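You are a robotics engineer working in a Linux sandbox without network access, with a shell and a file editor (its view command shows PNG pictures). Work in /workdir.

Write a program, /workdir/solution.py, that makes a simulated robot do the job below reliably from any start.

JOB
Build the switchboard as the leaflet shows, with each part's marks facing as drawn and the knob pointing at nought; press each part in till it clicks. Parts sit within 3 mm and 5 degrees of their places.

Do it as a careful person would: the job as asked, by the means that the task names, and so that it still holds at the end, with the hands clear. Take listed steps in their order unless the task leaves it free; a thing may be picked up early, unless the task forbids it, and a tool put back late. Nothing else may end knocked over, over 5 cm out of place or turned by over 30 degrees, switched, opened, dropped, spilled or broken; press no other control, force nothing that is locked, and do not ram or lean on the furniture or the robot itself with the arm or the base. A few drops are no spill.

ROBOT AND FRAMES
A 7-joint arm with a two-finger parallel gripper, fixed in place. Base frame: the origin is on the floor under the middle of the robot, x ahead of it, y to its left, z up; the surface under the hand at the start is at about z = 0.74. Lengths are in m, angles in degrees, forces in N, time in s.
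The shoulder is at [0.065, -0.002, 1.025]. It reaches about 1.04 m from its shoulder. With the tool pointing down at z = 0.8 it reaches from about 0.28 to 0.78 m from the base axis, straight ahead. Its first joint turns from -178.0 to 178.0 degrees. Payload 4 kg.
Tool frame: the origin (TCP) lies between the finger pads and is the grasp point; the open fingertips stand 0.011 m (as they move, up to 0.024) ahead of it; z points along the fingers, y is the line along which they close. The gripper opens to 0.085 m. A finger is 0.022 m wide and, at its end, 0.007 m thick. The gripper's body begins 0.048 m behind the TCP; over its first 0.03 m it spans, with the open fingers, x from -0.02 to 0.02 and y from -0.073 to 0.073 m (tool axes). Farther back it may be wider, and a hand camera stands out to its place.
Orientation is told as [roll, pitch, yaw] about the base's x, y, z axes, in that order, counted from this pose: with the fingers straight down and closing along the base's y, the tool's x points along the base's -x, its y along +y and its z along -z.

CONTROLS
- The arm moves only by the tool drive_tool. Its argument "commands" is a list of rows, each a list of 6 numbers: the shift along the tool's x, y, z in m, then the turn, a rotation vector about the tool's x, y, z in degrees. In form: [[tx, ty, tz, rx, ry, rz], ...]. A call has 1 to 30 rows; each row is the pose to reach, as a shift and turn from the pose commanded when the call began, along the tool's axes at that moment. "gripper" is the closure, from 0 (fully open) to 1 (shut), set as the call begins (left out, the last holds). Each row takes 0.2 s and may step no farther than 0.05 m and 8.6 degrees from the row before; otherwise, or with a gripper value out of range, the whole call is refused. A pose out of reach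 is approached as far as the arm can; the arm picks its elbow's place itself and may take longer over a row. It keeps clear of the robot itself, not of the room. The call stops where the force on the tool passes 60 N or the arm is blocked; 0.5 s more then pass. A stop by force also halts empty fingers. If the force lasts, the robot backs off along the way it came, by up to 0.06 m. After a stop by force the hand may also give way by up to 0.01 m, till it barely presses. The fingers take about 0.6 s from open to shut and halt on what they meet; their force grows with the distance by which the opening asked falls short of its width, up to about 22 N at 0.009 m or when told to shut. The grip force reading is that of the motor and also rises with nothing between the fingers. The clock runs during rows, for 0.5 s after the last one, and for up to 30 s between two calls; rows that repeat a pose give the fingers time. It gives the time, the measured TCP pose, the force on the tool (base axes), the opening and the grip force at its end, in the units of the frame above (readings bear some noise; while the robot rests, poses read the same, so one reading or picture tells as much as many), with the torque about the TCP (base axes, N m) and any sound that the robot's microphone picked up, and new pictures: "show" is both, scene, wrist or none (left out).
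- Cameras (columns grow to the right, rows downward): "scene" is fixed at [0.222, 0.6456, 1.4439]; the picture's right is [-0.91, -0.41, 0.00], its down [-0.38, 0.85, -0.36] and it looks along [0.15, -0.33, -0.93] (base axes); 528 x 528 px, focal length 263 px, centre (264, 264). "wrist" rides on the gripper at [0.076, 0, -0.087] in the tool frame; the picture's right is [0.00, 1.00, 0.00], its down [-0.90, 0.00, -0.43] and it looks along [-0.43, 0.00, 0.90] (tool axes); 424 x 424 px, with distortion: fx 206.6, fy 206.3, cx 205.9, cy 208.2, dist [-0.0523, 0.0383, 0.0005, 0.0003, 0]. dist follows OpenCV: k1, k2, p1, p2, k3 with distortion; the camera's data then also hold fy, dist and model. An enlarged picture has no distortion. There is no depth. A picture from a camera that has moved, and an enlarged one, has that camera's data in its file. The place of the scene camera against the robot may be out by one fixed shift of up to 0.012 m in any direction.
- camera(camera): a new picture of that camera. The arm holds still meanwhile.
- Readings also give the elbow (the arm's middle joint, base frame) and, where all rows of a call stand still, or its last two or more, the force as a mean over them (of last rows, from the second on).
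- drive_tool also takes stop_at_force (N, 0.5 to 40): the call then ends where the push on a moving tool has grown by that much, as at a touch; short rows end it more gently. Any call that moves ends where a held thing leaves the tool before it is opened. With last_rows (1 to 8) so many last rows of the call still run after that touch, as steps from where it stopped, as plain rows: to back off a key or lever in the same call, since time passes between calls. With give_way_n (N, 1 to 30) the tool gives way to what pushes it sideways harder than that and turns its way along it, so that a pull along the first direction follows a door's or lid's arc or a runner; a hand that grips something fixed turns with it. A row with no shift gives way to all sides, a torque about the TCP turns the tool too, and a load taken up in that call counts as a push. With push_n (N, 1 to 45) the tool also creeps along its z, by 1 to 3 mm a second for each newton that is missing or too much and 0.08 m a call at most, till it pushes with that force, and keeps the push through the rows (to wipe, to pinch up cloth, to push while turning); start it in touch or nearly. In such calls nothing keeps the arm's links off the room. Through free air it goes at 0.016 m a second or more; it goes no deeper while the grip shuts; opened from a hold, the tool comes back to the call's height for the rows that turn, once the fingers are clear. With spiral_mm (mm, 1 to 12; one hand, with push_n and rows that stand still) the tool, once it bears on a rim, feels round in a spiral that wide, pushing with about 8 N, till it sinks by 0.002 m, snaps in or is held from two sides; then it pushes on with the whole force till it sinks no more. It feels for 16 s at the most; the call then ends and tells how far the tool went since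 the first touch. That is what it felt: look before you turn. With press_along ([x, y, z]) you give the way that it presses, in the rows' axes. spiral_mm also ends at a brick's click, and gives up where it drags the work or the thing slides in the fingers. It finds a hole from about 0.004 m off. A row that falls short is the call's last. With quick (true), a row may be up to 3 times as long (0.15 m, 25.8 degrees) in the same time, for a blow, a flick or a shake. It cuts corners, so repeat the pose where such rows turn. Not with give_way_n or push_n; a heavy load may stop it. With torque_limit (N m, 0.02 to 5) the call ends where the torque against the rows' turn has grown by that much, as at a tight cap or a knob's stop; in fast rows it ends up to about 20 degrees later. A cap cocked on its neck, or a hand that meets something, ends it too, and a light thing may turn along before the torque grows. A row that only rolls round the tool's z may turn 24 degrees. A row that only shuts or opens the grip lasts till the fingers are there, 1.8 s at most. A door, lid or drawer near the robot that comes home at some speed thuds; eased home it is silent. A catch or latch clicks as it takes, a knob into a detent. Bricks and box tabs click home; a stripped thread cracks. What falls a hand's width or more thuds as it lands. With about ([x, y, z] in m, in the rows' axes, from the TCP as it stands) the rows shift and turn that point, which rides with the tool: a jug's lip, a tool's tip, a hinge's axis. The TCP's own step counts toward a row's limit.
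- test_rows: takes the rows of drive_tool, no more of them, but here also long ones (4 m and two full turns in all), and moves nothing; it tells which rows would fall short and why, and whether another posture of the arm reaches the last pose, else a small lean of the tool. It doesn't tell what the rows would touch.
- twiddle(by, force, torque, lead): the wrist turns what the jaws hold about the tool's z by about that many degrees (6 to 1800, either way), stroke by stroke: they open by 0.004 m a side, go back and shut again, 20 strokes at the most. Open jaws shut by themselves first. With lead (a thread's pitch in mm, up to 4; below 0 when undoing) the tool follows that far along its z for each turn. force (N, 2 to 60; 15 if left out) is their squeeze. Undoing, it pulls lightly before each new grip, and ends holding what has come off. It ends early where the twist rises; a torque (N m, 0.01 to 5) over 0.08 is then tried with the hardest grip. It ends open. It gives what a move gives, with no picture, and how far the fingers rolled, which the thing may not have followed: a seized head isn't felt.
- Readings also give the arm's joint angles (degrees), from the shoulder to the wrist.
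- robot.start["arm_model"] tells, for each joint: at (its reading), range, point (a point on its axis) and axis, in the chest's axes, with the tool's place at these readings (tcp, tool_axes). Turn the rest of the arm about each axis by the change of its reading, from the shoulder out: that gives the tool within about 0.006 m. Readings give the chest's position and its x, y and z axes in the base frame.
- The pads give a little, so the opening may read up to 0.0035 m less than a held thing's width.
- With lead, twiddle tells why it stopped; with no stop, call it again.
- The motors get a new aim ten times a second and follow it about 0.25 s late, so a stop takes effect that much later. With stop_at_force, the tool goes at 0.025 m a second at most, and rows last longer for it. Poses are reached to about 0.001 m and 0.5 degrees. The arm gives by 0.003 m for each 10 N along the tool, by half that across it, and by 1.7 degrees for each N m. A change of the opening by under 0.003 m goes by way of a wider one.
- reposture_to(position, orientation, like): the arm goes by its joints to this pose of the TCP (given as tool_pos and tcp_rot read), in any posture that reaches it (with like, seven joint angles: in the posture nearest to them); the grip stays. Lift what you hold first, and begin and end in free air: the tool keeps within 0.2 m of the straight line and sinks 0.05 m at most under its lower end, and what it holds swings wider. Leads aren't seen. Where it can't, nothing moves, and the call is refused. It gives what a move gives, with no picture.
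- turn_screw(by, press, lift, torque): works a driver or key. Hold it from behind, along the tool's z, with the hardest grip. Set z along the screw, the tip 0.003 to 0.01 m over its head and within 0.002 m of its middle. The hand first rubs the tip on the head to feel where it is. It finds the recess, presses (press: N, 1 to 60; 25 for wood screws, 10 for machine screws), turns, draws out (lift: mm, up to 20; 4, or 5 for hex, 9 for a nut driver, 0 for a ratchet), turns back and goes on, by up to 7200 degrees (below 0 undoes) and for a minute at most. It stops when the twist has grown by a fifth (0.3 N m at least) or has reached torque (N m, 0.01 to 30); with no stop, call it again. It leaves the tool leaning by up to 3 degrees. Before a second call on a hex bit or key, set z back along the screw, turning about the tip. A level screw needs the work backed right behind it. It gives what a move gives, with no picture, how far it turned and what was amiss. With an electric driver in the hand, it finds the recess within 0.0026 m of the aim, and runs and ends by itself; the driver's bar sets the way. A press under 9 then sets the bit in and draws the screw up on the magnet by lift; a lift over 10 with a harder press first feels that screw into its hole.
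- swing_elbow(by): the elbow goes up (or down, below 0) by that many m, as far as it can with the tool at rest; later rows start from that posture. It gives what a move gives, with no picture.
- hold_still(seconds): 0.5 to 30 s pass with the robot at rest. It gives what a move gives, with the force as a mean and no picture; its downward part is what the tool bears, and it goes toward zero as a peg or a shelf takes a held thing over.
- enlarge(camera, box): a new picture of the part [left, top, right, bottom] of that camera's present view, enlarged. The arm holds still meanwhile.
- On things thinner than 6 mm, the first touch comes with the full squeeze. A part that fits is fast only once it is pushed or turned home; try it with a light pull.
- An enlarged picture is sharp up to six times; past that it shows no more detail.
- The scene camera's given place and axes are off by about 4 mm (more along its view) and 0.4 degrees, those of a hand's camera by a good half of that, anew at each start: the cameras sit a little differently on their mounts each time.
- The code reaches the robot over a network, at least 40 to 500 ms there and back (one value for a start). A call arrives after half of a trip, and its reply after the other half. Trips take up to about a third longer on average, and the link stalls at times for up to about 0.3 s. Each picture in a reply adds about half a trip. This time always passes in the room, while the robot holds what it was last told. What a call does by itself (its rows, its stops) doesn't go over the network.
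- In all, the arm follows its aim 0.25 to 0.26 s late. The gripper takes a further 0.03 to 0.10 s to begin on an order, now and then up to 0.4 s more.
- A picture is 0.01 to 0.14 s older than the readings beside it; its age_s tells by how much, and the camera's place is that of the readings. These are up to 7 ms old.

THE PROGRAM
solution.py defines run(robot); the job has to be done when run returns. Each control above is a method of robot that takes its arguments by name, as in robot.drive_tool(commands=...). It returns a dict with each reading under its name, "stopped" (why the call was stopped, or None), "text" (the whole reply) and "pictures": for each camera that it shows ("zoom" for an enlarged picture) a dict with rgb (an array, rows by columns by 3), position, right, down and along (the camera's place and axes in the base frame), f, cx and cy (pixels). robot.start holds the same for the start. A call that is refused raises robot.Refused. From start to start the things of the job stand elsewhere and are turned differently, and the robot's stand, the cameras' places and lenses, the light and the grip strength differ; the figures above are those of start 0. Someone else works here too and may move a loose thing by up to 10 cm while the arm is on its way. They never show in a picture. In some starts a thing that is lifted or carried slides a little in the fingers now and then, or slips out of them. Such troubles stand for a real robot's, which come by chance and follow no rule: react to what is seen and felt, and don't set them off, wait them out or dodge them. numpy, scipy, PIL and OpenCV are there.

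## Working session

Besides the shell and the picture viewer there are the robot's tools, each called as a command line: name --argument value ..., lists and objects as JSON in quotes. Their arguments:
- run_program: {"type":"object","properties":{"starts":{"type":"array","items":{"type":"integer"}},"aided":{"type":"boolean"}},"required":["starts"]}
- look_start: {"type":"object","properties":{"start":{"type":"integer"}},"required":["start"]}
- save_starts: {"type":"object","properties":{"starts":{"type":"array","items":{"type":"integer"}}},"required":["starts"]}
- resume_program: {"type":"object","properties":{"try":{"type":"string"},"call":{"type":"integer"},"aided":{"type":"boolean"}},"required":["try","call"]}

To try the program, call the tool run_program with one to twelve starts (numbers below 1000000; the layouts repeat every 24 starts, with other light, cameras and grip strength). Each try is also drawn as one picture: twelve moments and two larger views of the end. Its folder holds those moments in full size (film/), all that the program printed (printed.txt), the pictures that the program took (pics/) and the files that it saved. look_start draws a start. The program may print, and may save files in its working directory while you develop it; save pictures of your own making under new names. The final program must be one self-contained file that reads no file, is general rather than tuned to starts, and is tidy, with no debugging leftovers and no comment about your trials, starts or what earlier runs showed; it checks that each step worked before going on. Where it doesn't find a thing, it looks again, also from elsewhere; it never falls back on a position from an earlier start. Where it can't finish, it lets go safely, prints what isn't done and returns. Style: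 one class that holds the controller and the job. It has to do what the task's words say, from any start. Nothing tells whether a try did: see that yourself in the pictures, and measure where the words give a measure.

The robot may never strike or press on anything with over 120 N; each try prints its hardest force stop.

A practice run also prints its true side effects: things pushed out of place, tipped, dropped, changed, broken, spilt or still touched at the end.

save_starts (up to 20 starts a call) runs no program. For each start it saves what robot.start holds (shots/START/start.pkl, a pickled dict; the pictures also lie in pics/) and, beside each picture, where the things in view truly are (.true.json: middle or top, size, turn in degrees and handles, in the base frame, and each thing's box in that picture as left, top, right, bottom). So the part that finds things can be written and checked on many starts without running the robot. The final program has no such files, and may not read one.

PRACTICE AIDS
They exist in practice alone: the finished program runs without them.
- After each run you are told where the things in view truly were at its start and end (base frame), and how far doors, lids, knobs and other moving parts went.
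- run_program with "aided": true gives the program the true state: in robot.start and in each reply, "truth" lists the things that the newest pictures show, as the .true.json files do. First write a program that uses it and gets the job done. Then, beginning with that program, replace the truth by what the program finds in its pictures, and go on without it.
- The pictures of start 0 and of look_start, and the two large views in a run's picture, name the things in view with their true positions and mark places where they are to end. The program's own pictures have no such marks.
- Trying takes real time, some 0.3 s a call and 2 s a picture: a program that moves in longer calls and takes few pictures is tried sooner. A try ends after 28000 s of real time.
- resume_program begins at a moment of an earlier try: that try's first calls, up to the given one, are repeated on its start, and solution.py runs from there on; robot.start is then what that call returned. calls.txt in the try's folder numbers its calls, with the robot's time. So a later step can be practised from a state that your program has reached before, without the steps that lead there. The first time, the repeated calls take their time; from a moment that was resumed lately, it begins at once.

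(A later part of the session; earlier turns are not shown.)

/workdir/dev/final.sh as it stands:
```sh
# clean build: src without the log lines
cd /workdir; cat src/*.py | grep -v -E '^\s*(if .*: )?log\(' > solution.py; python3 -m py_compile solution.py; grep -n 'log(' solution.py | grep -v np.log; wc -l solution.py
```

```bash
cd /workdir; cat src/5_find.py src/5b_fallen.py
```

```text
    # ------------------------------------------------------------------ finding things

    def view_from_above(self, point, distance, radius):
        pose = self.viewpoint(point, distance)
        if pose is None:
            return None
        self.travel(pose)
        return self.look(point, radius)

    def views_round(self, point, distance, radius, leans):
        """Pictures of a point with the camera leaning sideways and outward by these angles."""
        views = []
        for pose in (self.viewpoint(point, distance, *lean) for lean in leans):
            if pose is not None:
                self.travel(pose)
                views.append(self.look(point, radius))
        return views

    def find_box(self):
        for bearing in (15, -35, 65, -85, 115):
            point = apply(shift(*self.hub, self.table) @ turn(z=bearing), [0.56, 0, 0])
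            view = self.view_from_above(point, 0.5, 0.45)
            for _, pose in self.detect(view, "box", point, 0.5, 0.25)[:2]:
                if self.measure_box(pose):
                    return
        raise Stuck("the box was not found")

    def measure_box(self, pose):
        """Fits the box's place and the error of the camera's mount to views from several sides."""
        middle = apply(pose, [0, 0, 0.03])
        views = [self.view_from_above(middle, 0.3, 0.16)]
        hits = self.detect(views[0], "box", pose[:3, 3], 0.06, 0.25) if views[0] else []
        if not hits:
            return False
        pose, share = self.fit(views, "box", hits[0][1], (0.01, 0.01, 0.01, 0, 0, 3), (10, 6, 4, 2))
        middle = apply(pose, [0, 0, 0.03])
        if share < 0.4:
            return False
        above = self.polar(shift(*middle) @ TOOL_DOWN)[:2]
        views += self.views_round(middle, 0.28, 0.16, ((28, 4), (-28, 4), (0, 30)))
        for tool in (self.from_polar(*above, self.table + 0.14, twist, 0, 0) for twist in (-90, 90)):
            if self.posture(tool) is not None:
                self.travel(tool)
                views.append(self.look(middle, 0.16))
        pose, share = self.fit(views, "box", shift(z=self.table - pose[2, 3]) @ pose, (0.01, 0.01, 0.002, 0, 0, 3),
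                               (8, 4, 2.5, 1, 0.6), (3 * MM, 3 * MM, 3 * MM, 0.4, 0.4, 0))
        seats = [self.labels_at(views[0], apply(pose, spread(rect(26, 9, 7, x), 40)[0])) for x in (-50, 50)]
        green, blue = ([np.count_nonzero(seat & colour) for seat in seats] for colour in (GREEN, BLUE))
        if share < 0.6 or min(max(green), max(blue)) < 8:
            self.mount_error = np.eye(4)
            return False
        self.board = pose if green[0] + blue[1] > green[1] + blue[0] else pose @ turn(z=180)
        self.table = pose[2, 3]
        return True

    def survey(self):
        for x, y in SURVEY:
            point = apply(self.board, [x, y, 0])
            view = self.view_from_above(point, 0.4, 0.22)
            if view is not None:
                self.notice(view, point, 0.22)

    def in_sight(self, view, name, pose):
        size = KINDS[name].size / MM
        outline = spread(rect(size[0] / 2 + 2, size[1] / 2 + 2, min(size[2], 35)), 24)[0]
        return np.mean(self.labels_at(view, apply(pose, outline)) > 0) > (0.6 if size[0] > 100 else 0.95)

    @staticmethod
    def gap_to(name, pose, points):
        """How far points lie outside a part's footprint."""
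        local = apply(inverse(pose), points)[..., :2]
        if name == "knob":
            return np.linalg.norm(local, axis=-1) - KINDS[name].size[0] / 2
        beyond = abs(local) - KINDS[name].size[:2] / 2
        return np.linalg.norm(beyond.clip(0), axis=-1) + beyond.max(axis=-1).clip(None, 0)

    def overlap(self, one, other):
        return min(self.gap_to(a.name, a.pose, b.pose[:3, 3]) for a, b in ((one, other), (other, one))) < 3 * MM

    @staticmethod
    def is_near(pose, other, distance, angle):
        return np.linalg.norm(pose[:3, 3] - other[:3, 3]) < distance and abs(yaw_of(inverse(pose) @ other)) < angle

    def forget(self, part):
        self.loose = [other for other in self.loose if other is not part]

    def sightings(self, view, names, centre, radius):
        """The parts of these kinds that a picture shows round a point, the surest first."""
        seen = []
        for name in names:
            for score, pose in self.detect(view, name, centre, radius):
                if self.in_sight(view, name, pose):
                    pose, share = self.fit([view], name, pose, (3 * MM, 3 * MM, 0, 0, 0, 5), (4, 2.5, 1.2, 0.6))
                    share = min(share / KINDS[name].crisp, 1.0)
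                    seen.append(SimpleNamespace(name=name, pose=pose, score=float(score * share)))
        kept = []
        for part in sorted(seen, key=lambda part: -part.score):
            if part.score > 0.5 and not any(self.overlap(part, other) for other in kept):
                kept.append(part)
        return kept

    def notice(self, view, centre, radius):
        """Brings the list of loose parts up to date with what a picture shows round a point."""
        for old in self.loose:
            if np.mean(self.labels_at(view, apply(old.pose, KINDS[old.name].patches[0][1])) == TABLE) > 0.5:
                self.forget(old)
        for part in self.sightings(view, self.unfitted(), centre, radius):
            if self.gap_to("box", self.board, part.pose[:3, 3]) > 0:
                self.enter(part)

    def unfitted(self):
        return sorted({name for name, _, _ in STEPS[len(self.fitted):]})

    def enter(self, part):
        """Puts a sighting on the list of loose parts, unless a surer one is known in its place."""
        rivals = [old for old in self.loose if self.overlap(old, part)]
        if all(part.score > old.score * (0.75 if old.name == part.name else 0.95) for old in rivals):
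            for old in rivals:
                if old.name == part.name:
                    old.pose = min(self.alike(part.name, part.pose), key=lambda pose: abs(yaw_of(inverse(pose) @ old.pose)))
                    old.score, part = part.score, old
                self.forget(old)
            self.loose.append(part)

    def look_round(self, name, point):
        """Looks from above at the table round a point; a plate is also sought on top of the box."""
        point = np.r_[point[:2], self.table]
        radius = 0.11 + KINDS[name].size[0] / 2
        self.rise()
        self.open_to(0.085)
        view = self.view_from_above(point, 1.2 * radius + 0.15, radius + 0.03)
        if view is None:
            return
        log("  round", keep=(view, name, shift(*point)))
        self.notice(view, point, radius)
        if name in ON_BOX:
            for part in self.sightings(view, [name], self.board[:3, 3] + [0, 0, ON_BOX[name]], 0.05):
                self.enter(part)

    # ------------------------------------------------------------------ finding fallen parts

    def known_things(self):
        return [SimpleNamespace(name="box", pose=self.board), *self.fitted, *self.loose]

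    def lacking(self, name):
        """Whether fewer loose parts of a kind are known than the steps still call for."""
        return sum(part.name == name for part in self.loose) < sum(step[0] == name for step in STEPS[len(self.fitted):])

    def compare(self, view):
        """Sets a picture against the known things.

        Gives for each pixel their depth, its label, that label again where they leave it unexplained,
        and the direction (doubled, as a complex number) of an edge that is none of theirs.
        """
        row, column = np.indices(view.labels.shape)
        rays = np.dstack([(column - view.centre[0]) / view.f, (row - view.centre[1]) / view.f, np.ones(row.shape)])
        rays = rays @ view.pose[:3, :3].T
        depth = (self.table - view.pose[2, 3]) / rays[..., 2].clip(None, -0.01)
        expected, owner = np.full(row.shape, TABLE), np.zeros(row.shape, np.uint8)
        for number, thing in enumerate(self.known_things()):
            eye, ways = apply(inverse(thing.pose), view.pose[:3, 3]), rays @ thing.pose[:3, :3] + 1e-9
            for piece in KINDS[thing.name].blocks:
                cuts = [(piece.middle + side * piece.half - eye) / ways for side in (-1, 1)]
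                entry = np.minimum(*cuts)
                near = entry.max(axis=2)
                hit = (near < np.maximum(*cuts).min(axis=2)) & (near < depth)
                on_top = entry[hit, 2] == near[hit]
                depth[hit], owner[hit] = near[hit], 2 * number + 1 + on_top
                expected[hit] = np.where(on_top, piece.colours | TABLE * piece.rounded, ANY | SPOT)
        stray = cv2.morphologyEx(((view.labels & expected == 0) & (view.labels > 0)).astype(np.uint8),
                                 cv2.MORPH_OPEN, np.ones((4, 4), np.uint8))
        image = cv2.GaussianBlur(np.log(view.rgb + 15), (0, 0), 1.0)
        slope = ((np.gradient(image, axis=1) + 1j * np.gradient(image, axis=0)) ** 2).mean(axis=2)
        slope *= (cv2.morphologyEx(owner, cv2.MORPH_GRADIENT, np.ones((5, 5), np.uint8)) == 0) / (abs(slope) + 0.025 ** 2)
        return [np.pad(layer, 1) for layer in (depth * (view.labels > 0), view.labels, view.labels * stray, slope)]

    def evidence(self, views, layers, body, turns, places):
        """How much of what is unexplained a body accounts for at each of these poses; about 1 for all."""
        face, rim = ~body.on_edge, body.on_edge
        upward = (turns[:, 2] @ body.normals[face].T) > 0.92
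        shaded = DARK | np.where(body.colours[face] & WHITE, TABLE | BEIGE, 0)
        total = np.zeros(len(places))
        for view, (depth, labels, stray, slope) in zip(views, layers):
            camera = inverse(view.pose)
            axes, origins = camera[:3, :3] @ turns, apply(camera, places)
            x, y, z = np.moveaxis(axes @ body.points.T + origins[..., None], 1, 0)
            column, row = (np.clip(offset / z * view.f + centre + 1.5, 0, len(labels) - 1).astype(int)
                           for offset, centre in ((x, view.centre[0]), (y, view.centre[1])))
            sight = -np.einsum("nij,ni->nj", axes, origins / np.linalg.norm(origins, axis=1, keepdims=True))
            facing = (sight[:, None] * body.normals).max(axis=2)
            weight = body.extent * (z < depth[row, column] + 2 * MM)
            shown, unexplained = (layer[row[:, face], column[:, face]] for layer in (labels, stray))
            own = shown & body.colours[face] > 0
            value = np.where(own | ~upward & (shown & shaded > 0), (unexplained > 0) * (0.5 + 0.5 * own) + 0.1 * own, -1)
            total += np.sum(value * (weight * facing)[:, face], axis=1)
            dx, dy, dz = np.moveaxis(axes @ body.along[rim].T, 1, 0)
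            way = dx - dz * x[:, rim] / z[:, rim] + 1j * (dy - dz * y[:, rim] / z[:, rim])
            agreement = -np.real(slope[row[:, rim], column[:, rim]] * np.conj(way) ** 2) / np.sum(body.along[rim] ** 2, 1)
            total += 2.5 * MM * np.sum(agreement * (weight * (facing > 0.05))[:, rim], axis=1)
        sunk = self.table - 2 * MM - places[:, 2] - (turns[:, 2] @ body.points.T).min(axis=1)
        return total / (len(views) * body.extent[face].sum() / 4) - sunk.clip(0) / 0.03

    def locate(self, name, views, layers, point):
        """The likeliest pose near a point, however it lies, of a part that is not among the known things.

        Random poses are scored, and the best are improved by ever smaller random steps.
        """
        part, random = KINDS[name], self.random
        span, middle = np.linalg.norm(part.size), part.size * [0, 0, 0.5]
        reach = 0.04 + span / 2
        cloud = np.r_[point[:2], self.table] + random.uniform([-reach, -reach, 0], [reach, reach, 0.11], (200000, 3))
        votes = np.sum([self.labels_at(view, cloud, stray) & part.colours > 0
                        for view, (_, _, stray, _) in zip(views, layers)], axis=0)
        seeds = cloud[votes >= max(len(views) - 1, 2)]
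        if len(seeds) == 0:
            return SimpleNamespace(name=name, pose=None, score=0.0)

        pitch, corner = span / 25, np.r_[point[:2] - 2 * reach, self.table]
        cells = np.indices((np.array([4 * reach, 4 * reach, 0.08]) / pitch).astype(int))
        solid = self.gaps_about(None, corner + pitch * cells.reshape(3, -1).T).reshape(cells.shape[1:]) < -0.6 * pitch

        def judge():
            axes, origins = turns.as_matrix(), places - turns.apply(middle)
            points = np.moveaxis(axes @ body.points.T + (origins - corner)[..., None], 1, 0)
            buried = map_coordinates(solid, points / pitch, order=0).mean(axis=1)
            return self.evidence(views, layers, body, axes, origins) - 2 * buried * (name in MODULES)

        body, count = skin(part.blocks, span / 9), 8000
        rests = Rotation.from_matrix([rest[:3, :3] for tipped, rest in RESTS if tipped % 90 == 0 and (span < 0.1 or not tipped)])
        turns = (Rotation.from_rotvec(random.normal(0, 0.6 if span < 0.1 else 0.3, (count, 3)) * random.random((count, 1)))
                 * Rotation.from_rotvec(np.outer(random.uniform(0, 2 * np.pi, count), [0, 0, 1]))
                 * rests[random.integers(len(rests), size=count)])
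        places = random.choice(seeds, count) - turns.apply(random.choice(body.points, count) - middle)
        scores = judge()
        for keep, stride, fineness in ((200, 0.1, 9), (80, 0.06, 9), (30, 0.035, 14), (8, 0.018, 18), (3, 0.008, 22)):
            body = skin(part.blocks, span / fineness)
            if keep < 10 and part.blocks[0].rounded:
                spins = Rotation.from_euler("zx", list(product(range(0, 360, 5), (0, 180))), degrees=True)
                turns, places = turns[scores.argmax()] * spins, places[[scores.argmax()] * len(spins)]
                scores = judge()
            best = np.argsort(-scores)[:keep]
            for _ in range(8):
                steps = random.normal(0, stride, (2, 10 * keep, 3)) * random.random((10 * keep, 1))
                steps[:, ::10] = 0
                turns = Rotation.from_rotvec(2.5 * steps[0]) * turns[best.repeat(10)]
                places = places[best.repeat(10)] + span * steps[1]
                scores = judge()
                best = scores.reshape(keep, 10).argmax(axis=1) + 10 * np.arange(keep)
            turns, places, scores = turns[best], places[best], scores[best]
        best = scores.argmax()
        pose = from_row(np.r_[places[best], turns[best].as_rotvec(degrees=True)]) @ shift(*-middle)
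        if part.blocks[0].rounded:
            pose = pose @ turn(z=-np.degrees(np.arctan2(*pose[2, :2])))
        return SimpleNamespace(name=name, pose=pose, score=scores[best])

    def examine(self, name, point):
        """Looks at a point from several sides; gives the lacking part that lies there, or None."""
        point = np.r_[point[:2], self.table + 0.025]
        distance, radius = (0.4, 0.25) if KINDS[name].size[0] > 0.1 else (0.28, 0.14)
        views = self.views_round(point, distance, radius, ((0, 0), (28, 4), (-28, 4), (0, 30)))
        layers = [self.compare(view) for view in views]
        found = [self.locate(other, views, layers, point) for other in self.unfitted()
                 if other == name or self.lacking(other)]
        part = max(found, key=lambda part: (part.score - 0.3) * np.prod(KINDS[part.name].size) ** (2 / 3))
        log("  EXAMINE", part.name, part.score, part.pose is not None and inverse(self.board) @ part.pose, case=(self, views, part, point))
        return part if part.score > 0.3 else None

    def strays(self, view, name, centre, radius):
        """Places on the table or the board where a picture shows a part's colours unexplained."""
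        pitch = 4 * MM
        points = self.lattice(centre + [0, 0, 0.03], radius, pitch)
        x, y, _ = apply(inverse(self.board), points).T
        inside = (abs(x) < BENCH[0]) & (y > BENCH[1]) & (y < np.where(abs(x) < LEAFLET[0], LEAFLET[1], BENCH[2]))
        shown = inside & (self.labels_at(view, points, self.compare(view)[2]) & KINDS[name].colours > 0)
        size = KINDS[name].size[:2]
        window = int(np.hypot(*size) / pitch) | 1
        area = pitch ** 2 * cv2.boxFilter(shown.reshape(round(len(shown) ** 0.5), -1).astype(np.float32), -1, (window, window),
                                          normalize=False, borderType=cv2.BORDER_CONSTANT).ravel()
        places = []
        while area.max() > 0.12 * size.prod() and len(places) < 2:
            near = np.linalg.norm(points - points[area.argmax()], axis=1) < window * pitch
            places.append(points[near & shown].mean(axis=0))
            area[near] = 0
        return places

    def seek(self, name, point):
        """Searches from a point outward for a part that is lacking; gives it if it has to be rescued."""
        spots = [apply(self.board, [*spot + self.random.uniform(-0.03, 0.03, 2), 0]) for spot in ((0, 0), *SURVEY)]
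        for spot in (np.r_[point[:2], self.table], *sorted(spots, key=lambda spot: np.linalg.norm(spot - point))):
            view = self.view_from_above(spot, 0.4, 0.22)
            if view is None:
                continue
            self.notice(view, spot, 0.22)
            if not self.lacking(name):
                return None
            for place in self.strays(view, name, spot, 0.22):
                self.look_round(name, place)
                part = self.examine(name, place) if self.lacking(name) else None
                if part is not None or not self.lacking(name):
                    return part
        return None
```

```bash
cd /workdir; cat src/6_plan.py
```

```text
    # ------------------------------------------------------------------ choosing a grip

    def raised(self, pose, height):
        """A pose lifted or lowered to a height over the table."""
        return shift(z=self.table + height - pose[2, 3]) @ pose

    def aloft(self, name, pose):
        """A part's pose lifted till it clears all that is on the table."""
        return shift(z=self.table + CARRIED - apply(pose, corners(KINDS[name].hull))[:, 2].min()) @ pose

    def gaps_about(self, part, points):
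        """The gaps, up to 0.02 m, between these points and the known things other than a part."""
        gaps = np.full(len(points), 0.02)
        for thing in self.known_things():
            if thing is not part:
                local = apply(inverse(thing.pose), points)
                near = np.all(abs(local) < KINDS[thing.name].size * [0.5, 0.5, 1] + 0.03, axis=1)
                gaps[near] = np.minimum(gaps[near], gap_to_blocks(KINDS[thing.name].hull, local[near]))
        return gaps

    @staticmethod
    def hand_at(pose, grasp):
        """Points of the hand, both open and shut, round a part at a pose."""
        return apply(pose @ grasp.hold, np.vstack([hand_points(round(gap, 3)) for gap in (grasp.width, grasp.opening)]))

    def clearance(self, part, pose, grasp):
        """The least gap between the hand round a part at a pose and the things about; below 0 in the table."""
        points = self.hand_at(pose, grasp)
        if points[:, 2].min() < self.table + 0.8 * MM:
            return -1.0
        return self.gaps_about(part, points[points[:, 2] < self.table + 0.1]).min(initial=0.02)

    def reaches(self, tool):
        return self.posture(tool) is not None and self.posture(self.lifted(tool)) is not None

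    @staticmethod
    def hold_of(way, tilt, flip, aside):
        """The tool's pose in a part's frame for a grip that leans about the closing line."""
        lean = turn(y=tilt)
        across, back = np.meshgrid(np.linspace(-11, 11, 12), np.linspace(0, 30, 31))
        pad = apply(lean, MM * np.c_[across.ravel(), np.zeros(back.size), back.ravel()])
        height = way.low - pad[:, 2].min()
        middle = pad[abs(pad[:, 2] + height - way.top + 5 * MM) < 5 * MM, 0].mean()
        return (way.place @ shift(aside - middle, 0, height) @ lean @ turn(z=flip) @ TOOL_DOWN
                @ shift(z=-np.interp(way.width, *TIP)))

    def grasps(self, part, final, skew=0, aside=0):
        """The grasps that reach an upright part, best first; final ones also serve to press it in.

        With a skew the fingers come down askew of a slim part and turn it as they shut; they may
        also take it aside of its middle (mm).
        """
        found = []
        stance = part.pose @ turn(z=skew)
        for (rank, way), flip, side in product(enumerate(GRIPS[part.name]), (0, 180), (1, -1)):
            if (final and way.tilt is None) or (skew and way.width > 22 * MM):
                continue
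            span = (way.width + 22 * MM * np.sin(np.radians(abs(skew)))) / np.cos(np.radians(skew))
            for tilt in range(0 if side > 0 else 4, (way.tilt if final else 56) + 1, 4):
                grasp = SimpleNamespace(hold=self.hold_of(way, side * tilt, flip, aside * MM), skew=turn(z=skew),
                                        width=way.width, leeway=3 * MM, low=way.low, short=way.short)
                if not self.reaches(stance @ grasp.hold):
                    continue
                for play in (7 * MM, 5 * MM, 3 * MM):
                    grasp.opening = span + 2 * play
                    gap = self.clearance(part, stance, grasp)
                    if gap > 3 * MM:
                        break
                twist = self.polar(stance @ grasp.hold)[3]
                grasp.cost = tilt / 8 + (abs(twist) / 140) ** 4 + 0.05 * rank + max(0, 8 - (gap + play) / MM)
                if gap > 0.5 * MM:
                    found.append(grasp)
                if gap > 3 * MM and not final:
                    break
        return sorted(found, key=lambda grasp: grasp.cost)

    def pinches(self, part):
        """Grasps on any two opposite faces of a part, however it lies, best first."""
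        body, found = skin(KINDS[part.name].hull, 2.5 * MM), []
        for piece, axes, tilt in product(KINDS[part.name].blocks, (turn(), turn(z=90), turn(x=90)), range(0, 360, 15)):
            frame = shift(*piece.middle) @ axes @ turn(y=tilt)
            lean = lean_of(part.pose @ frame)
            half = abs(frame[:3, :3].T) @ piece.half
            if lean > LEAN or half[1] > 0.025:
                continue
            x, y, z = apply(inverse(frame), body.points).T
            for aside, beyond in product(half[0] * np.array([0, -0.5, 0.5]), MM * np.arange(-6, 15, 2.5)):
                between = (abs(x - aside) < 11 * MM) & (abs(z - beyond + 0.016) < 0.016) & (abs(y) < 0.042)
                ends = y[between].min(initial=0), y[between].max(initial=0)
                area = min(body.extent[between & ~body.on_edge & (abs(y - end) < 0.8 * MM)].sum() for end in ends) / MM ** 2
                width = ends[1] - ends[0]
                hold = frame @ shift(aside, np.mean(ends), beyond - np.interp(width, *TIP))
                cost = (lean / 30) ** 2 + 200 / (area + 1) + np.linalg.norm(hold[:2, 3]) / 0.04 + self.random.uniform(0, 0.5)
                found += [SimpleNamespace(hold=hold @ turn(z=flip), skew=np.eye(4), width=width, leeway=6 * MM,
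                                          opening=width + 2 * play * MM, cost=cost + 3 * (play < 5))
                          for flip in (0, 180) for play in (6, 3) if area > 30 and 8 * MM < width < 0.06]
        return sorted(found, key=lambda grasp: grasp.cost)

    def can_pinch(self, part, grasp):
        return (gap_to_blocks(KINDS[part.name].hull, apply(grasp.hold, hand_points(round(grasp.opening, 3)))).min() > 2 * MM
                and self.clearance(part, part.pose, grasp) > MM and self.reaches(part.pose @ grasp.hold)
                and self.reaches(part.pose @ grasp.hold @ shift(z=-RUN_UP)))

    # ------------------------------------------------------------------ choosing where a part goes

    def can_carry(self, part, goal, grasp):
        return (self.posture(goal @ grasp.hold) is not None and self.swing(
            self.aloft(part.name, part.pose @ grasp.skew), self.aloft(part.name, goal), grasp.hold) is not None)

    @staticmethod
    def alike(name, pose):
        return [pose @ turn(z=yaw) for yaw in range(0, 360, KINDS[name].symmetry)]

    def free_side(self, seat):
        """How far (mm) the fingers keep aside along a seat's x, so as not to catch a neighbour in its row."""
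        places = [apply(inverse(seat), other.pose[:3, 3]) / MM for other in self.fitted]
        return -2.5 * sum(np.sign(x) for x, y, z in places if 10 < abs(x) < 40 and np.hypot(y, z) < 5)

    def plan_fitting(self, part, seat):
        """A grasp that takes a part straight to its seat, with that seat, or None."""
        def cost(plan):
            twists = [self.polar(pose @ plan[0].hold)[3] for pose in (part.pose, plan[1])]
            return plan[0].cost + np.ptp(twists) / 400

        plans = [(grasp, goal) for goal in self.alike(part.name, seat)
                 for grasp in self.grasps(part, True, aside=self.free_side(goal))]
        return next(((grasp, goal) for grasp, goal in sorted(plans, key=cost) if self.can_carry(part, goal, grasp)), None)

    def plan_move(self, part, grasps, rest, spot, is_useful):
        """The first grasp that puts a part on a spot, at rest and turned to be of use, with that goal, or None."""
        goals = [shift(*spot) @ turn(z=yaw_of(self.board) + yaw) @ rest
                 for yaw in range(0, 360, 30) if yaw % 180 or part.name != "frame"]
        for grasp in grasps:
            twist = self.polar(part.pose @ grasp.hold)[3]
            for goal in sorted(goals, key=lambda goal: abs(self.polar(goal @ grasp.hold)[3] - 0.5 * twist)):
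                if self.clearance(part, goal, grasp) > 4 * MM and self.can_carry(part, goal, grasp):
                    if is_useful(SimpleNamespace(name=part.name, pose=goal)):
                        return grasp, goal
                    goals = [other for other in goals if other is not goal]
            if not goals:
                break
        return None

    def plan_staging(self, part, spot, seat):
        """A way to bring an upright part to a spot from where it can be fitted, or None."""
        grasps = (grasp for way in AWKWARD for grasp in self.grasps(part, False, *way))
        return self.plan_move(part, grasps, np.eye(4), spot, lambda staged: self.plan_fitting(staged, seat))

    def plan_rescue(self, part, spot, limit=360):
        """A way to stand a fallen part on a spot, or to lay it there, tipped by less than a limit, on its way to that."""
        pinches, rests = self.pinches(part), []
        for tipped, rest in RESTS:
            outline = apply(rest, corners(KINDS[part.name].hull))
            if tipped < limit and np.ptp(outline[:, 2]) < 0.046:
                rests.append((tipped, np.ptp(outline[:, 2]), shift(*-outline[:, :2].mean(axis=0), -outline[:, 2].min()) @ rest))
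        for tipped, _, rest in sorted(rests, key=lambda way: way[:2]):
            level = [grasp for grasp in pinches if lean_of(rest @ grasp.hold) < LEAN and abs((rest @ grasp.hold)[2, 1]) < 0.1]
            level.sort(key=lambda grasp: grasp.cost + (lean_of(rest @ grasp.hold) / 30) ** 2)
            grasps = (grasp for grasp in level
                      if self.hand_at(rest, grasp)[:, 2].min() > MM and self.can_pinch(part, grasp))
            plan = self.plan_move(part, islice(grasps, 30), rest, spot,
                                  lambda laid: tipped < 45 or self.plan_rescue(laid, spot, tipped))
            if plan:
                return plan
        return None

    def free_spots(self, part, margin):
        """Spots within easy reach with a margin round a part, nearest first; the frame goes across the box."""
        if part.name == "frame":
            return [apply(self.board, [0, 0, ON_BOX["frame"]])]
        room = np.hypot(*KINDS[part.name].size[:2]) / 2 + margin
        places = self.lattice(np.zeros(3), 0.48, 0.015)
        spots = apply(self.board, places[(places[:, 1] < 0.18) & (places[:, 1] > BENCH[1] + room)])
        gaps = np.min([self.gap_to(other.name, other.pose, spots) - 0.03 * (other.name == "box")
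                       for other in self.known_things() if other is not part], axis=0)
        remote = abs(np.linalg.norm(spots[:, :2] - self.hub, axis=1) - 0.53) - 0.16 + margin
        cost = np.linalg.norm(spots - part.pose[:3, 3], axis=1) + 20 * ((room - gaps).clip(0) + remote.clip(0))
        chosen = []
        for spot in spots[np.argsort(cost)][:400]:
            if all(np.linalg.norm(spot - other) > 0.05 for other in chosen):
                chosen.append(spot)
        return chosen[:6]

    def is_bare(self, part, goal):
        """Looks whether the table is bare where a part is to be set down."""
        radius = KINDS[part.name].size.max() / 2 + 0.04
        spot = self.raised(goal, 0)[:3, 3]
        view = self.view_from_above(spot, max(0.25, 2 * radius), radius + 0.04)
        if view is None:
            return False
        points = self.lattice(spot, radius, radius / 12)
        points = points[(self.gap_to(part.name, goal, points) < 0.02) & (self.gap_to(part.name, part.pose, points) > 0.02)]
        labels = self.labels_at(view, points)
        return np.count_nonzero(labels & ANY - TABLE) <= 0.04 * np.count_nonzero(labels)
```

```bash
cd /workdir; cat src/7_job.py; cat dev/log.py
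```

```text
    # ------------------------------------------------------------------ handling parts

    def close_look(self, name, pose):
        size = KINDS[name].size
        return self.look(apply(pose, [0, 0, 0.7 * size[2]]), np.hypot(*size[:2]) / 2 + 0.015)

    def hover(self, part, grasp):
        """Goes over a part and looks whether it and its neighbours still stand as planned for."""
        planned = part.pose
        self.travel(self.lifted(planned @ grasp.skew @ grasp.hold))
        self.open_to(grasp.opening)
        radius = 0.08 + KINDS[part.name].size[0] / 2
        self.notice(self.look(planned[:3, 3], radius), self.raised(planned, 0)[:3, 3], radius)
        return (any(other is part for other in self.loose) and self.is_near(part.pose, planned, 8 * MM, 10)
                and self.clearance(part, part.pose @ grasp.skew, grasp) > 0)

    def take(self, part, grasp):
        """Grasps and lifts an upright part; gives the tool's pose in the part's frame, or None."""
        if not self.hover(part, grasp):
            log("  hover failed")
            return None
        poise = shift(z=max(self.table + POISED - part.pose[2, 3] - grasp.low, 0.02))
        self.settle(poise @ part.pose @ grasp.skew @ grasp.hold)
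        view = self.close_look(part.name, part.pose)
        pose, share = self.fit([view], part.name, part.pose, (3 * MM, 3 * MM, 0, 0, 0, 4), (4, 2, 1, 0.6))
        log("  pre", inverse(part.pose) @ pose, share, keep=(view, part.name, pose))
        self.forget(part)
        if share < (0.35 if self.is_near(pose, part.pose, 2 * MM + 0.01 * KINDS[part.name].size[0], 3) else 0.7):
            return None
        part.pose = pose
        hold = self.pinch(pose @ grasp.skew, grasp)
        if hold is None:
            return None
        self.move(self.aloft(part.name, pose) @ grasp.skew @ hold, 0.02)
        return hold if self.holds() else None

    def pinch(self, pose, grasp):
        """Brings the fingers round a part and shuts them; gives the hold, or None."""
        tool = pose @ grasp.hold
        back = self.aim[:3, 3] - tool[:3, 3]
        if self.move(shift(*3 * MM * back / np.linalg.norm(back)) @ tool, 0.005, stop_at_force=5)["stopped"]:
            log("  blocked", inverse(tool) @ self.tool)
            return None
        self.settle(tool)
        self.open_to(0)
        log("  grip", inverse(pose) @ self.tool @ inverse(grasp.hold), self.width - grasp.width)
        if abs(self.width - grasp.width) > grasp.leeway:
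            self.open_to(grasp.opening)
            return None
        return grasp.hold @ from_row(as_row(inverse(tool) @ self.tool) * [1, 0, 1, 0, 1, 0])

    def holds(self):
        """Tells whether there is still a part between the fingers."""
        if self.reply["stopped"]:
            self.read(self.robot.hold_still(seconds=0.6))
        if self.width < 6 * MM: log("  LOST", self.reply["clock"], inverse(self.board) @ self.tool)
        return self.width > 6 * MM

    def carry(self, name, goal, hold):
        """Carries the part in the hand over a goal; tells whether it is still in the hand."""
        above = self.aloft(name, goal)
        path = self.swing(self.aim @ inverse(hold), above, hold)
        if path is not None:
            self.drive(path)
        if self.holds() and not np.allclose(self.aim, above @ hold, atol=1e-4):
            log("  SHORT")
            self.reposture(above @ hold)
        return self.holds()

    def set_down(self, name, goal, hold, opening):
        """Carries the part in the hand to a place and sets it down gently."""
        self.move(self.aloft(name, self.aim @ inverse(hold)) @ hold, 0.01)
        if self.holds() and self.carry(name, goal, hold):
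            self.settle(shift(z=0.02) @ goal @ hold)
            for _ in range(3):
                if self.holds() and (self.tool @ inverse(hold))[2, 3] > goal[2, 3] + 3 * MM:
                    self.move(shift(z=-8 * MM) @ goal @ hold, 0.003, stop_at_force=3)
                    log("  down", inverse(goal) @ self.tool @ inverse(hold))
            self.open_to(opening)

    def sits_well(self, name, hold):
        """Looks whether a part sits in the fingers as it was taken: it may have sunk, but a round one not turned."""
        pose = self.tool @ inverse(hold)
        view = self.close_look(name, pose)
        lean = 2 if KINDS[name].size[0] > 0.1 else 0
        now, share = max((self.fit([view], name, shift(z=-sunk * MM) @ pose, (0, MM, 3 * MM, lean, lean, 1),
                                   (4, 2, 1, 0.6)) for sunk in (0, 4)), key=lambda fit: fit[1])
        log("  hand", inverse(pose) @ now, share, keep=(view, name, pose))
        return share > 0.33 and self.is_near(now, pose, 0.02, 3 if KINDS[name].blocks[0].rounded else 10)

    def insert(self, name, seat, hold, height, short):
        """Lowers the part in the hand into its seat, feeling for it if need be; tells whether it went in."""
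        def is_in():
            log("  touch", inverse(seat) @ self.tool @ inverse(hold), self.snaps - snaps)
            left = (inverse(seat) @ self.tool @ inverse(hold))[2, 3]
            return self.width > 6 * MM and left < short + (8 if self.snaps > snaps else 2.5) * MM

        snaps, above = self.snaps, self.raised(seat, height) @ hold
        self.settle(above)
        if not self.holds() or not self.sits_well(name, hold):
            return False
        for force in (8, 8, 12):
            self.move(shift(z=short or -6 * MM) @ seat @ hold, 0.004, stop_at_force=force)
            if self.width > 6 * MM and not is_in():
                self.drive([self.aim] * 6, push_n=force + 4, spiral_mm=3)
                log("  SPIRAL")
            if is_in() or self.width < 6 * MM:
                return is_in()
            self.move(above, 0.01)
            self.settle(above)
        return False

    def press_home(self, part):
        """Presses on top of a part in its seat with the fingertips, ever harder, till it clicks."""
        opening, top = PRESS[part.name]
        self.rise()
        self.open_to(opening * MM)
        tool = self.aim.copy()
        tips = apply(tool, [[x * MM, 0, TIP[1][0]] for x in (-11, 0, 11)])
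        lowest = tips[tips[:, 2] < tips[:, 2].min() + MM].mean(axis=0)
        tool[:3, 3] += apply(part.pose, [self.free_side(part.pose) * MM, 0, top * MM]) - lowest
        snaps = self.snaps
        for force in (8, 14, 20):
            if self.snaps == snaps:
                self.settle(shift(z=0.021) @ tool)
                self.move(shift(z=-0.014) @ tool, 0.003, stop_at_force=force)
                log("  press", part.name, inverse(part.pose) @ self.tool @ inverse(tool) @ part.pose, self.reply["contact_force"], self.snaps - snaps)
        self.rise()

    def make_fast(self, part, snaps):
        """Sees that a part in its seat has clicked since there were so many snaps, and that each pop
        of this step is made good: by the part itself or else by those fitted, nearest first."""
        others = sorted((other for other in self.fitted if "terminal" not in other.name),
                        key=lambda other: np.linalg.norm(other.pose[:3, 3] - part.pose[:3, 3]))
        for thing in (part, *others):
            if self.snaps == snaps or self.snaps <= self.pops:
                self.press_home(thing)
            if self.snaps == snaps:
                return False
        return True

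    def sits_as_drawn(self, part):
        """Looks at a part in its seat; one that is seen to be out of true counts as loose again."""
        self.rise()
        self.open_to(0.085)
        size = KINDS[part.name].size[0]
        view = self.view_from_above(part.pose[:3, 3], 0.16 + size / 2, 0.03 + size / 2)
        pose, share = self.fit([view], part.name, part.pose, (2 * MM, 2 * MM, 0, 0, 0, 4), (4, 2.5, 1.2, 0.6))
        log("  seated", inverse(part.pose) @ pose, share, keep=(view, part.name, pose))
        if share > 0.3 and self.is_near(pose, part.pose, 3 * MM, 3.5):
            return True
        self.loose.append(SimpleNamespace(name=part.name, pose=pose, score=share))
        return False

    def fit_in(self, part, grasp, seat, height):
        """Takes a part to its seat and presses it in; one that does not go in is put back."""
        hold = self.take(part, grasp)
        if hold is None or not self.carry(part.name, seat, hold):
            return False
        snaps, seated = self.snaps, SimpleNamespace(name=part.name, pose=seat)
        if not self.insert(part.name, seat, hold, height, grasp.short):
            if self.holds():
                log("  BACK")
                self.set_down(part.name, part.pose, hold, grasp.opening)
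            return False
        self.open_to(self.width + 7 * MM)
        self.rise()
        if not self.make_fast(seated, snaps) or (part.name in CHECKED and not self.sits_as_drawn(seated)):
            return False
        self.fitted.append(seated)
        return True

    def find_room(self, part, margin, planner):
        """The first plan that a planner makes for a spot that proves to be bare, or None."""
        for spot in self.free_spots(part, margin):
            plan = planner(spot)
            if plan and (part.name == "frame" or self.is_bare(part, plan[1])):
                return plan
        return None

    def bring_near(self, part, seat):
        """Moves a part that cannot be fitted from where it stands to a better spot."""
        plan = self.find_room(part, 0.03, lambda spot: self.plan_staging(part, spot, seat))
        if plan is None:
            self.forget(part)
            self.rescue(part)
            return
        grasp, goal = plan
        log(" stage", self.polar(part.pose @ grasp.skew @ grasp.hold).round(2), part.name, yaw_of(grasp.skew), grasp.width)
        hold = self.take(part, grasp)
        if hold is not None:
            self.set_down(part.name, goal, hold, grasp.width + 14 * MM)

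    def rescue(self, part):
        """Picks up a part, however it lies, and stands or lays it on a free spot."""
        plan = self.find_room(part, 0.08, lambda spot: self.plan_rescue(part, spot))
        if plan is None:
            raise Stuck(f"the {part.name} lies where the fingers cannot get at it")
        grasp, goal = plan
        ready = part.pose @ grasp.hold @ shift(z=-RUN_UP)
        log(" RESCUE", part.name, self.polar(ready).round(2), self.polar(goal @ grasp.hold).round(2), grasp.width, grasp.opening, goal[2, :3].round(1))
        self.travel(self.lifted(ready))
        self.open_to(grasp.opening)
        if self.move(ready, 0.005, stop_at_force=5)["stopped"]:
            return
        hold = self.pinch(part.pose, grasp)
        if hold is not None and not self.move(shift(z=0.05) @ self.aim, 0.005, stop_at_force=12)["stopped"]:
            self.set_down(part.name, goal, hold, grasp.width + 14 * MM)
        else:
            log("  CAUGHT", self.reply["stopped"])
            self.open_to(grasp.opening)
            self.move(self.aim @ shift(z=-RUN_UP), 0.005, stop_at_force=8)

    # ------------------------------------------------------------------ the job

    def fetch(self, name):
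        """Looks under the hand, and then farther, till all loose parts of a kind are known and upright."""
        searches = 0
        for _ in range(10):
            point = apply(self.tool, [0, 0, TIP[1][0]])
            self.look_round(name, point)
            part = self.seek(name, point) if self.lacking(name) else None
            searches += part is None
            if part is not None:
                self.rescue(part)
            elif searches == 2 or not self.lacking(name):
                return

    def choose(self, name):
        """The surest and nearest loose part of a kind."""
        if not any(part.name == name for part in self.loose):
            self.fetch(name)
        parts = [part for part in self.loose if part.name == name]
        if not parts:
            raise Stuck(f"the {name} was not found")
        return max(parts, key=lambda part: min(part.score, 0.7) - 0.1 * self.polar(part.pose @ TOOL_DOWN)[1])

    def attempt(self, name, seat, height, tried):
        """Does the next thing toward fitting a part; tells whether it is in.

        A part that has failed twice from the same place is examined and set down anew.
        """
        part = self.choose(name)
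        tried.append(part.pose)
        if sum(self.is_near(part.pose, pose, 5 * MM, 360) for pose in tried) % 3 == 0:
            self.forget(part)
            fallen = self.examine(name, part.pose[:3, 3])
            if fallen is not None:
                self.rescue(fallen)
        elif plan := self.plan_fitting(part, seat):
            log(name, self.reply["clock"], part.score, self.polar(part.pose @ plan[0].hold).round(2))
            if self.fit_in(part, *plan, height):
                return True
        else:
            self.bring_near(part, seat)
        self.fetch(name)
        return False

    def install(self, name, seat, height):
        tried, troubles = [], []
        self.snaps = self.pops = 0
        while len(tried) < 20 and len(troubles) < 3:
            try:
                if self.attempt(name, seat, height, tried):
                    return
            except (Stuck, self.robot.Refused) as trouble:
                log("  TROUBLE", trouble)
                troubles.append(str(trouble))
                self.retire()
        raise Stuck(troubles[-1] if troubles else f"the {name} does not click in")

    def retire(self):
        """Lowers what is in the hand till it rests on something, lets go and lifts the hand clear."""
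        self.read(self.robot.hold_still(seconds=0.6))
        self.settle(self.tool)
        if self.shut and self.holds():
            self.move(shift(z=-TRAVEL - 0.03) @ self.lifted(self.aim), 0.004, stop_at_force=3)
            self.open_to(self.width + 10 * MM)
        self.rise()

    def build(self):
        try:
            self.find_box()
            log("box", self.board, self.mount_error)
            self.survey()
            log([(part.name[:6], round(part.score, 2)) for part in self.loose], state=self)
            for name, place, height in STEPS:
                self.install(name, self.board @ shift(*MM * np.array(place)), height * MM)
            print("The switchboard is built.")
        except (Stuck, self.robot.Refused) as trouble:
            print(f"Stopped: {trouble}. Not fitted:", ", ".join(name for name, _, _ in STEPS[len(self.fitted):]))
            with suppress(self.robot.Refused):
                self.retire()


def run(robot):
    Switchboard(robot).build()


_KEPT=[]
def log(*items, keep=None, state=None, case=None):
    import pickle
    if state: pickle.dump({k:getattr(state,k) for k in ('loose','board','table','mount_error','table_colour','mount')},open('state.pkl','wb'))
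    out=[]
    for x in items:
        if isinstance(x,np.ndarray) and x.shape==(4,4): out.append('['+' '.join('%.1f'%v for v in as_row(x)*[1e3,1e3,1e3,1,1,1])+']')
        elif isinstance(x,float): out.append('%.3g'%x)
        else: out.append(str(x))
    if case:
        s,views,part,point=case; _KEPT.append(1); out.append('case%03d'%len(_KEPT))
        pickle.dump(dict(name=part.name,part=part,point=point,truth=None,where='',views=[dict(vars(v),rgb=v.rgb.astype('f2')) for v in views],**{k:getattr(s,k) for k in ('loose','fitted','board','table','mount_error','table_colour','mount')}),open('case%03d.pkl'%len(_KEPT),'wb'))
    with open('log.txt','a') as f: f.write(' '.join(out)+'\n')
    if keep and keep[0]:
        v=keep[0]; _KEPT.append(1)
        pickle.dump((items[0].strip(),dict(vars(v),rgb=v.rgb.astype('f2')),*keep[1:]),open('keep%03d.pkl'%len(_KEPT),'wb'))
```

```bash
cd /workdir; grep -H "LOST" runs/02[2-9]*/log.txt runs/03*/log.txt | cut -c1-140 | awk '!s[$1 substr($3,1,3)]++' | head -60; ls runs/032_start100 | head -20; cat runs/032_start100/printed.txt | tail -5
```

```text
runs/023_start39/log.txt:  LOST rocker 358 [-145.1 -119.4 86.8 0.1 0.1 -16.2] ['snap']
runs/023_start40/log.txt:  LOST socket 311 [299.0 -145.5 85.5 0.2 -0.0 -68.9] ['snap']
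runs/023_start40/log.txt:  LOST rocker 503 [-71.9 -2.8 84.9 -0.2 0.0 -1.1] ['snap']
runs/023_start40/log.txt:  LOST usb 619 [46.0 -76.6 85.8 -0.1 0.1 18.7] ['snap']
runs/023_start44/log.txt:  LOST rocker 454 [-83.6 16.4 85.8 -0.0 -0.1 -24.2] ['snap']
runs/023_start49/log.txt:  LOST socket 315 [-132.9 37.4 84.7 -0.0 0.0 79.2] ['snap']
runs/023_start56/log.txt:  LOST socket 382 [-428.5 -197.5 84.9 -0.1 0.1 40.9] ['snap']
runs/023_start56/log.txt:  LOST rocker 561 [55.5 38.0 84.9 0.0 0.2 -0.2] ['snap']
runs/024_start49/log.txt:  LOST frame 195 [-254.6 125.0 85.3 0.2 -0.0 -5.7] ['snap']
runs/025_start64/log.txt:  LOST rocker 374 [-56.6 -179.4 84.2 0.1 0.2 70.7] ['snap', 'thud']
runs/027_start66/log.txt:  LOST 192 [18.0 -108.9 111.2 -172.8 -46.5 -6.1] ['snap']
runs/027_start66/log.txt:  LOST 281 [-76.0 36.7 123.2 2.0 179.8 -0.0] ['snap']
runs/027_start66/log.txt:  LOST 458 [-77.0 -227.5 123.2 -121.7 -132.2 0.0] ['snap']
runs/027_start66/log.txt:  LOST 577 [-160.6 -215.8 121.0 -151.3 -40.6 -62.5] ['snap']
runs/027_start66/log.txt:  LOST 838 [-381.6 -250.5 120.7 -128.4 -74.3 -53.6] ['snap']
runs/027_start66/log.txt:  LOST 1.14e+03 [33.7 -37.7 122.3 -179.9 -0.0 0.2] ['snap']
runs/027_start66/log.txt:  LOST 1.5e+03 [143.3 121.6 111.4 -109.5 -117.8 -23.1] ['snap']
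runs/027_start70/log.txt:  LOST 153 [47.1 -29.8 111.5 -117.4 -132.5 -4.0] []
runs/027_start70/log.txt:  LOST 224 [310.7 -143.2 111.8 -148.4 -86.0 -19.6] []
runs/027_start70/log.txt:  LOST 409 [-53.2 -1.5 114.0 2.4 179.8 -0.2] ['snap']
runs/027_start70/log.txt:  LOST 510 [300.8 -124.3 115.5 179.9 0.1 -0.3] ['snap', 'thud']
runs/027_start70/log.txt:  LOST 536 [32.8 -6.7 115.4 179.9 0.3 -0.2] ['snap', 'thud']
runs/027_start70/log.txt:  LOST 607 [242.8 -89.8 116.7 -175.4 -31.6 0.6] ['snap', 'thud']
runs/027_start70/log.txt:  LOST 676 [258.0 -103.8 110.7 -173.8 -46.2 0.1] ['snap', 'thud']
runs/027_start70/log.txt:  LOST 747 [229.1 -84.4 112.2 -13.0 177.3 1.7] ['snap', 'thud', 'thud']
runs/027_start70/log.txt:  LOST 823 [-155.3 82.5 112.0 -114.1 -127.1 -12.0] ['snap']
runs/027_start71/log.txt:  LOST 149 [87.2 -106.7 117.5 -148.4 -89.0 -15.3] []
runs/027_start71/log.txt:  LOST 320 [66.7 -14.9 115.8 -179.8 -3.3 0.0] []
runs/027_start71/log.txt:  LOST 389 [218.0 -268.2 108.8 -64.2 -111.4 -33.3] ['thud']
runs/027_start71/log.txt:  LOST 414 [96.8 -36.3 115.2 179.9 4.4 -0.2] ['thud']
runs/027_start71/log.txt:  LOST 545 [218.5 -272.7 109.1 -72.6 -108.1 -37.6] ['thud', 'thud']
runs/027_start71/log.txt:  LOST 609 [240.1 -270.0 111.0 113.4 113.5 -25.2] ['thud', 'thud']
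runs/027_start71/log.txt:  LOST 654 [55.3 -7.2 115.3 179.9 0.3 -0.2] ['thud', 'thud']
runs/027_start71/log.txt:  LOST 781 [216.7 -269.3 109.2 -67.7 -111.8 -33.5] ['thud', 'thud']
runs/027_start71/log.txt:  LOST 934 [49.5 0.2 115.3 -179.9 0.0 -0.2] ['thud', 'thud']
runs/028_start72/log.txt:  LOST 172 [49.7 0.4 43.9 127.3 127.2 0.1] ['snap']
runs/028_start72/log.txt:  LOST 511 [-0.0 0.3 77.2 -0.4 179.7 0.3] []
runs/028_start72/log.txt:  LOST 668 [22.5 37.3 105.2 -0.0 -179.8 -0.3] []
runs/028_start72/log.txt:  LOST 936 [-34.5 37.5 106.5 -180.0 -0.1 -0.2] []
runs/028_start72/log.txt:  LOST 1.55e+03 [-77.9 -35.7 105.5 0.2 180.0 0.6] []
runs/028_start72/log.txt:  LOST 1.71e+03 [22.7 37.8 101.2 0.0 179.8 -0.0] []
runs/028_start72/log.txt:  LOST 1.89e+03 [0.8 0.3 118.4 -179.9 0.0 -0.0] []
runs/028_start73/log.txt:  LOST 268 [-128.5 139.0 111.2 -129.0 -117.7 -8.9] ['snap']
runs/028_start73/log.txt:  LOST 668 [-238.8 45.9 123.3 -91.0 -155.2 -0.1] ['snap']
runs/028_start73/log.txt:  LOST 1.16e+03 [110.1 121.4 118.0 -160.8 -76.6 -5.4] ['snap']
runs/028_start75/log.txt:  LOST 2.38e+03 [-387.4 -45.7 110.1 -69.4 -119.5 -28.8] ['thud']
runs/028_start75/log.txt:  LOST 3e+03 [-72.9 -42.6 115.0 180.0 1.0 0.0] ['snap']
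runs/029_start88/log.txt:  LOST 192 [278.6 -42.2 115.3 175.9 37.7 -0.1] ['snap']
runs/029_start94/log.txt:  LOST 748 [-32.4 -37.7 123.4 -0.5 -179.9 -0.2] ['snap']
runs/029_start98/log.txt:  LOST 636 [81.8 -201.7 123.4 -167.3 -65.8 0.1] ['snap']
runs/029_start98/log.txt:  LOST 852 [-194.8 39.8 119.2 -119.0 -118.6 -16.6] ['snap', 'thud']
runs/031_start88/log.txt:  LOST 1.26e+03 [113.1 6.1 121.2 179.9 0.3 0.3]
runs/031_start88/log.txt:  LOST 1.36e+03 [375.0 -149.2 119.7 -126.9 -127.3 0.0]
calls.txt
film
film.png
keep001.pkl
keep002.pkl
keep003.pkl
keep004.pkl
keep005.pkl
keep006.pkl
keep007.pkl
keep008.pkl
keep009.pkl
keep010.pkl
keep011.pkl
keep012.pkl
keep013.pkl
keep014.pkl
keep015.pkl
keep016.pkl
keep017.pkl
The switchboard is built.
```

```bash
cd /workdir; sh dev/final.sh; awk 'length>120 {print FILENAME": "FNR": "length}' solution.py | wc -l; python3 -m pyflakes solution.py 2>&1 | head; python3 -m pycodestyle --max-line-length=120 solution.py 2>&1 | head -5; which pylint flake8 ruff black; python3 --version
```

```text
1555 solution.py
17
python3.13: No module named pyflakes
python3.13: No module named pycodestyle
Python 3.13.15which: no pylint in (/usr/local/sbin:/usr/local/bin:/usr/sbin:/usr/bin:/sbin:/bin)
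which: no flake8 in (/usr/local/sbin:/usr/local/bin:/usr/sbin:/usr/bin:/sbin:/bin)
which: no ruff in (/usr/local/sbin:/usr/local/bin:/usr/sbin:/usr/bin:/sbin:/bin)
which: no black in (/usr/local/sbin:/usr/local/bin:/usr/sbin:/usr/bin:/sbin:/bin)
```

```bash
cd /workdir; grep -v 'log(' src/*.py | awk '{l=$0; sub(/^[^:]*:/,"",l); if (length(l)>120) print length(l)": "$0}'; grep -n "Stuck" src/*.py; cat dev/sub.py; grep -n "Stuck" dev/*.py | head
```

```text
123: src/0_head.py:        found.append([item[keep] for item in (points, normals, ahead - points, extent, np.full(len(unit), piece.colours))])
124: src/1_class.py:            *(block(colours, window_x, (half_y - outer) / 2, low, top, 0, side * (half_y + outer) / 2) for side in (-1, 1))]
124: src/5_find.py:                    old.pose = min(self.alike(part.name, part.pose), key=lambda pose: abs(yaw_of(inverse(pose) @ old.pose)))
122: src/5b_fallen.py:        slope *= (cv2.morphologyEx(owner, cv2.MORPH_GRADIENT, np.ones((5, 5), np.uint8)) == 0) / (abs(slope) + 0.025 ** 2)
121: src/5b_fallen.py:            value = np.where(own | ~upward & (shown & shaded > 0), (unexplained > 0) * (0.5 + 0.5 * own) + 0.1 * own, -1)
122: src/5b_fallen.py:            agreement = -np.real(slope[row[:, rim], column[:, rim]] * np.conj(way) ** 2) / np.sum(body.along[rim] ** 2, 1)
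129: src/5b_fallen.py:        rests = Rotation.from_matrix([rest[:3, :3] for tipped, rest in RESTS if tipped % 90 == 0 and (span < 0.1 or not tipped)])
123: src/5b_fallen.py:        turns = (Rotation.from_rotvec(random.normal(0, 0.6 if span < 0.1 else 0.3, (count, 3)) * random.random((count, 1)))
127: src/5b_fallen.py:        area = pitch ** 2 * cv2.boxFilter(shown.reshape(round(len(shown) ** 0.5), -1).astype(np.float32), -1, (window, window),
124: src/6_plan.py:                area = min(body.extent[between & ~body.on_edge & (abs(y - end) < 0.8 * MM)].sum() for end in ends) / MM ** 2
125: src/6_plan.py:                cost = (lean / 30) ** 2 + 200 / (area + 1) + np.linalg.norm(hold[:2, 3]) / 0.04 + self.random.uniform(0, 0.5)
124: src/6_plan.py:        return (gap_to_blocks(KINDS[part.name].hull, apply(grasp.hold, hand_points(round(grasp.opening, 3)))).min() > 2 * MM
122: src/6_plan.py:        return next(((grasp, goal) for grasp, goal in sorted(plans, key=cost) if self.can_carry(part, goal, grasp)), None)
122: src/6_plan.py:        """A way to stand a fallen part on a spot, or to lay it there, tipped by less than a limit, on its way to that."""
128: src/6_plan.py:                rests.append((tipped, np.ptp(outline[:, 2]), shift(*-outline[:, :2].mean(axis=0), -outline[:, 2].min()) @ rest))
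126: src/6_plan.py:            level = [grasp for grasp in pinches if lean_of(rest @ grasp.hold) < LEAN and abs((rest @ grasp.hold)[2, 1]) < 0.1]
123: src/6_plan.py:        points = points[(self.gap_to(part.name, goal, points) < 0.02) & (self.gap_to(part.name, part.pose, points) > 0.02)]
src/1_class.py:223:class Stuck(Exception):
src/2_arm.py:145:            raise Stuck("a pose is out of reach")
src/5_find.py:27:        raise Stuck("the box was not found")
src/7_job.py:199:            raise Stuck(f"the {part.name} lies where the fingers cannot get at it")
src/7_job.py:236:            raise Stuck(f"the {name} was not found")
src/7_job.py:267:            except (Stuck, self.robot.Refused) as trouble:
src/7_job.py:271:        raise Stuck(troubles[-1] if troubles else f"the {name} does not click in")
src/7_job.py:291:        except (Stuck, self.robot.Refused) as trouble:
def sub(f,a,b):
    f='/workdir/'+f; s=open(f).read(); assert s.count(a)>=1,(f,a); open(f,'w').write(s.replace(a,b))
dev/sol_022.py:254:class Stuck(Exception):
dev/sol_022.py:414:            raise Stuck("a pose is out of reach")
dev/sol_022.py:688:        raise Stuck("the box was not found")
dev/sol_022.py:1063:        raise Stuck(f"the {part.name} is out of reach")
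dev/sol_022.py:1082:        raise Stuck(f"the {name} was not found")
dev/sol_022.py:1103:        raise Stuck(f"the {name} could not be fitted")
dev/sol_022.py:1118:    except Stuck as trouble:
dev/sol_023.py:257:class Stuck(Exception):
dev/sol_023.py:417:            raise Stuck("a pose is out of reach")
dev/sol_023.py:691:        raise Stuck("the box was not found")
```

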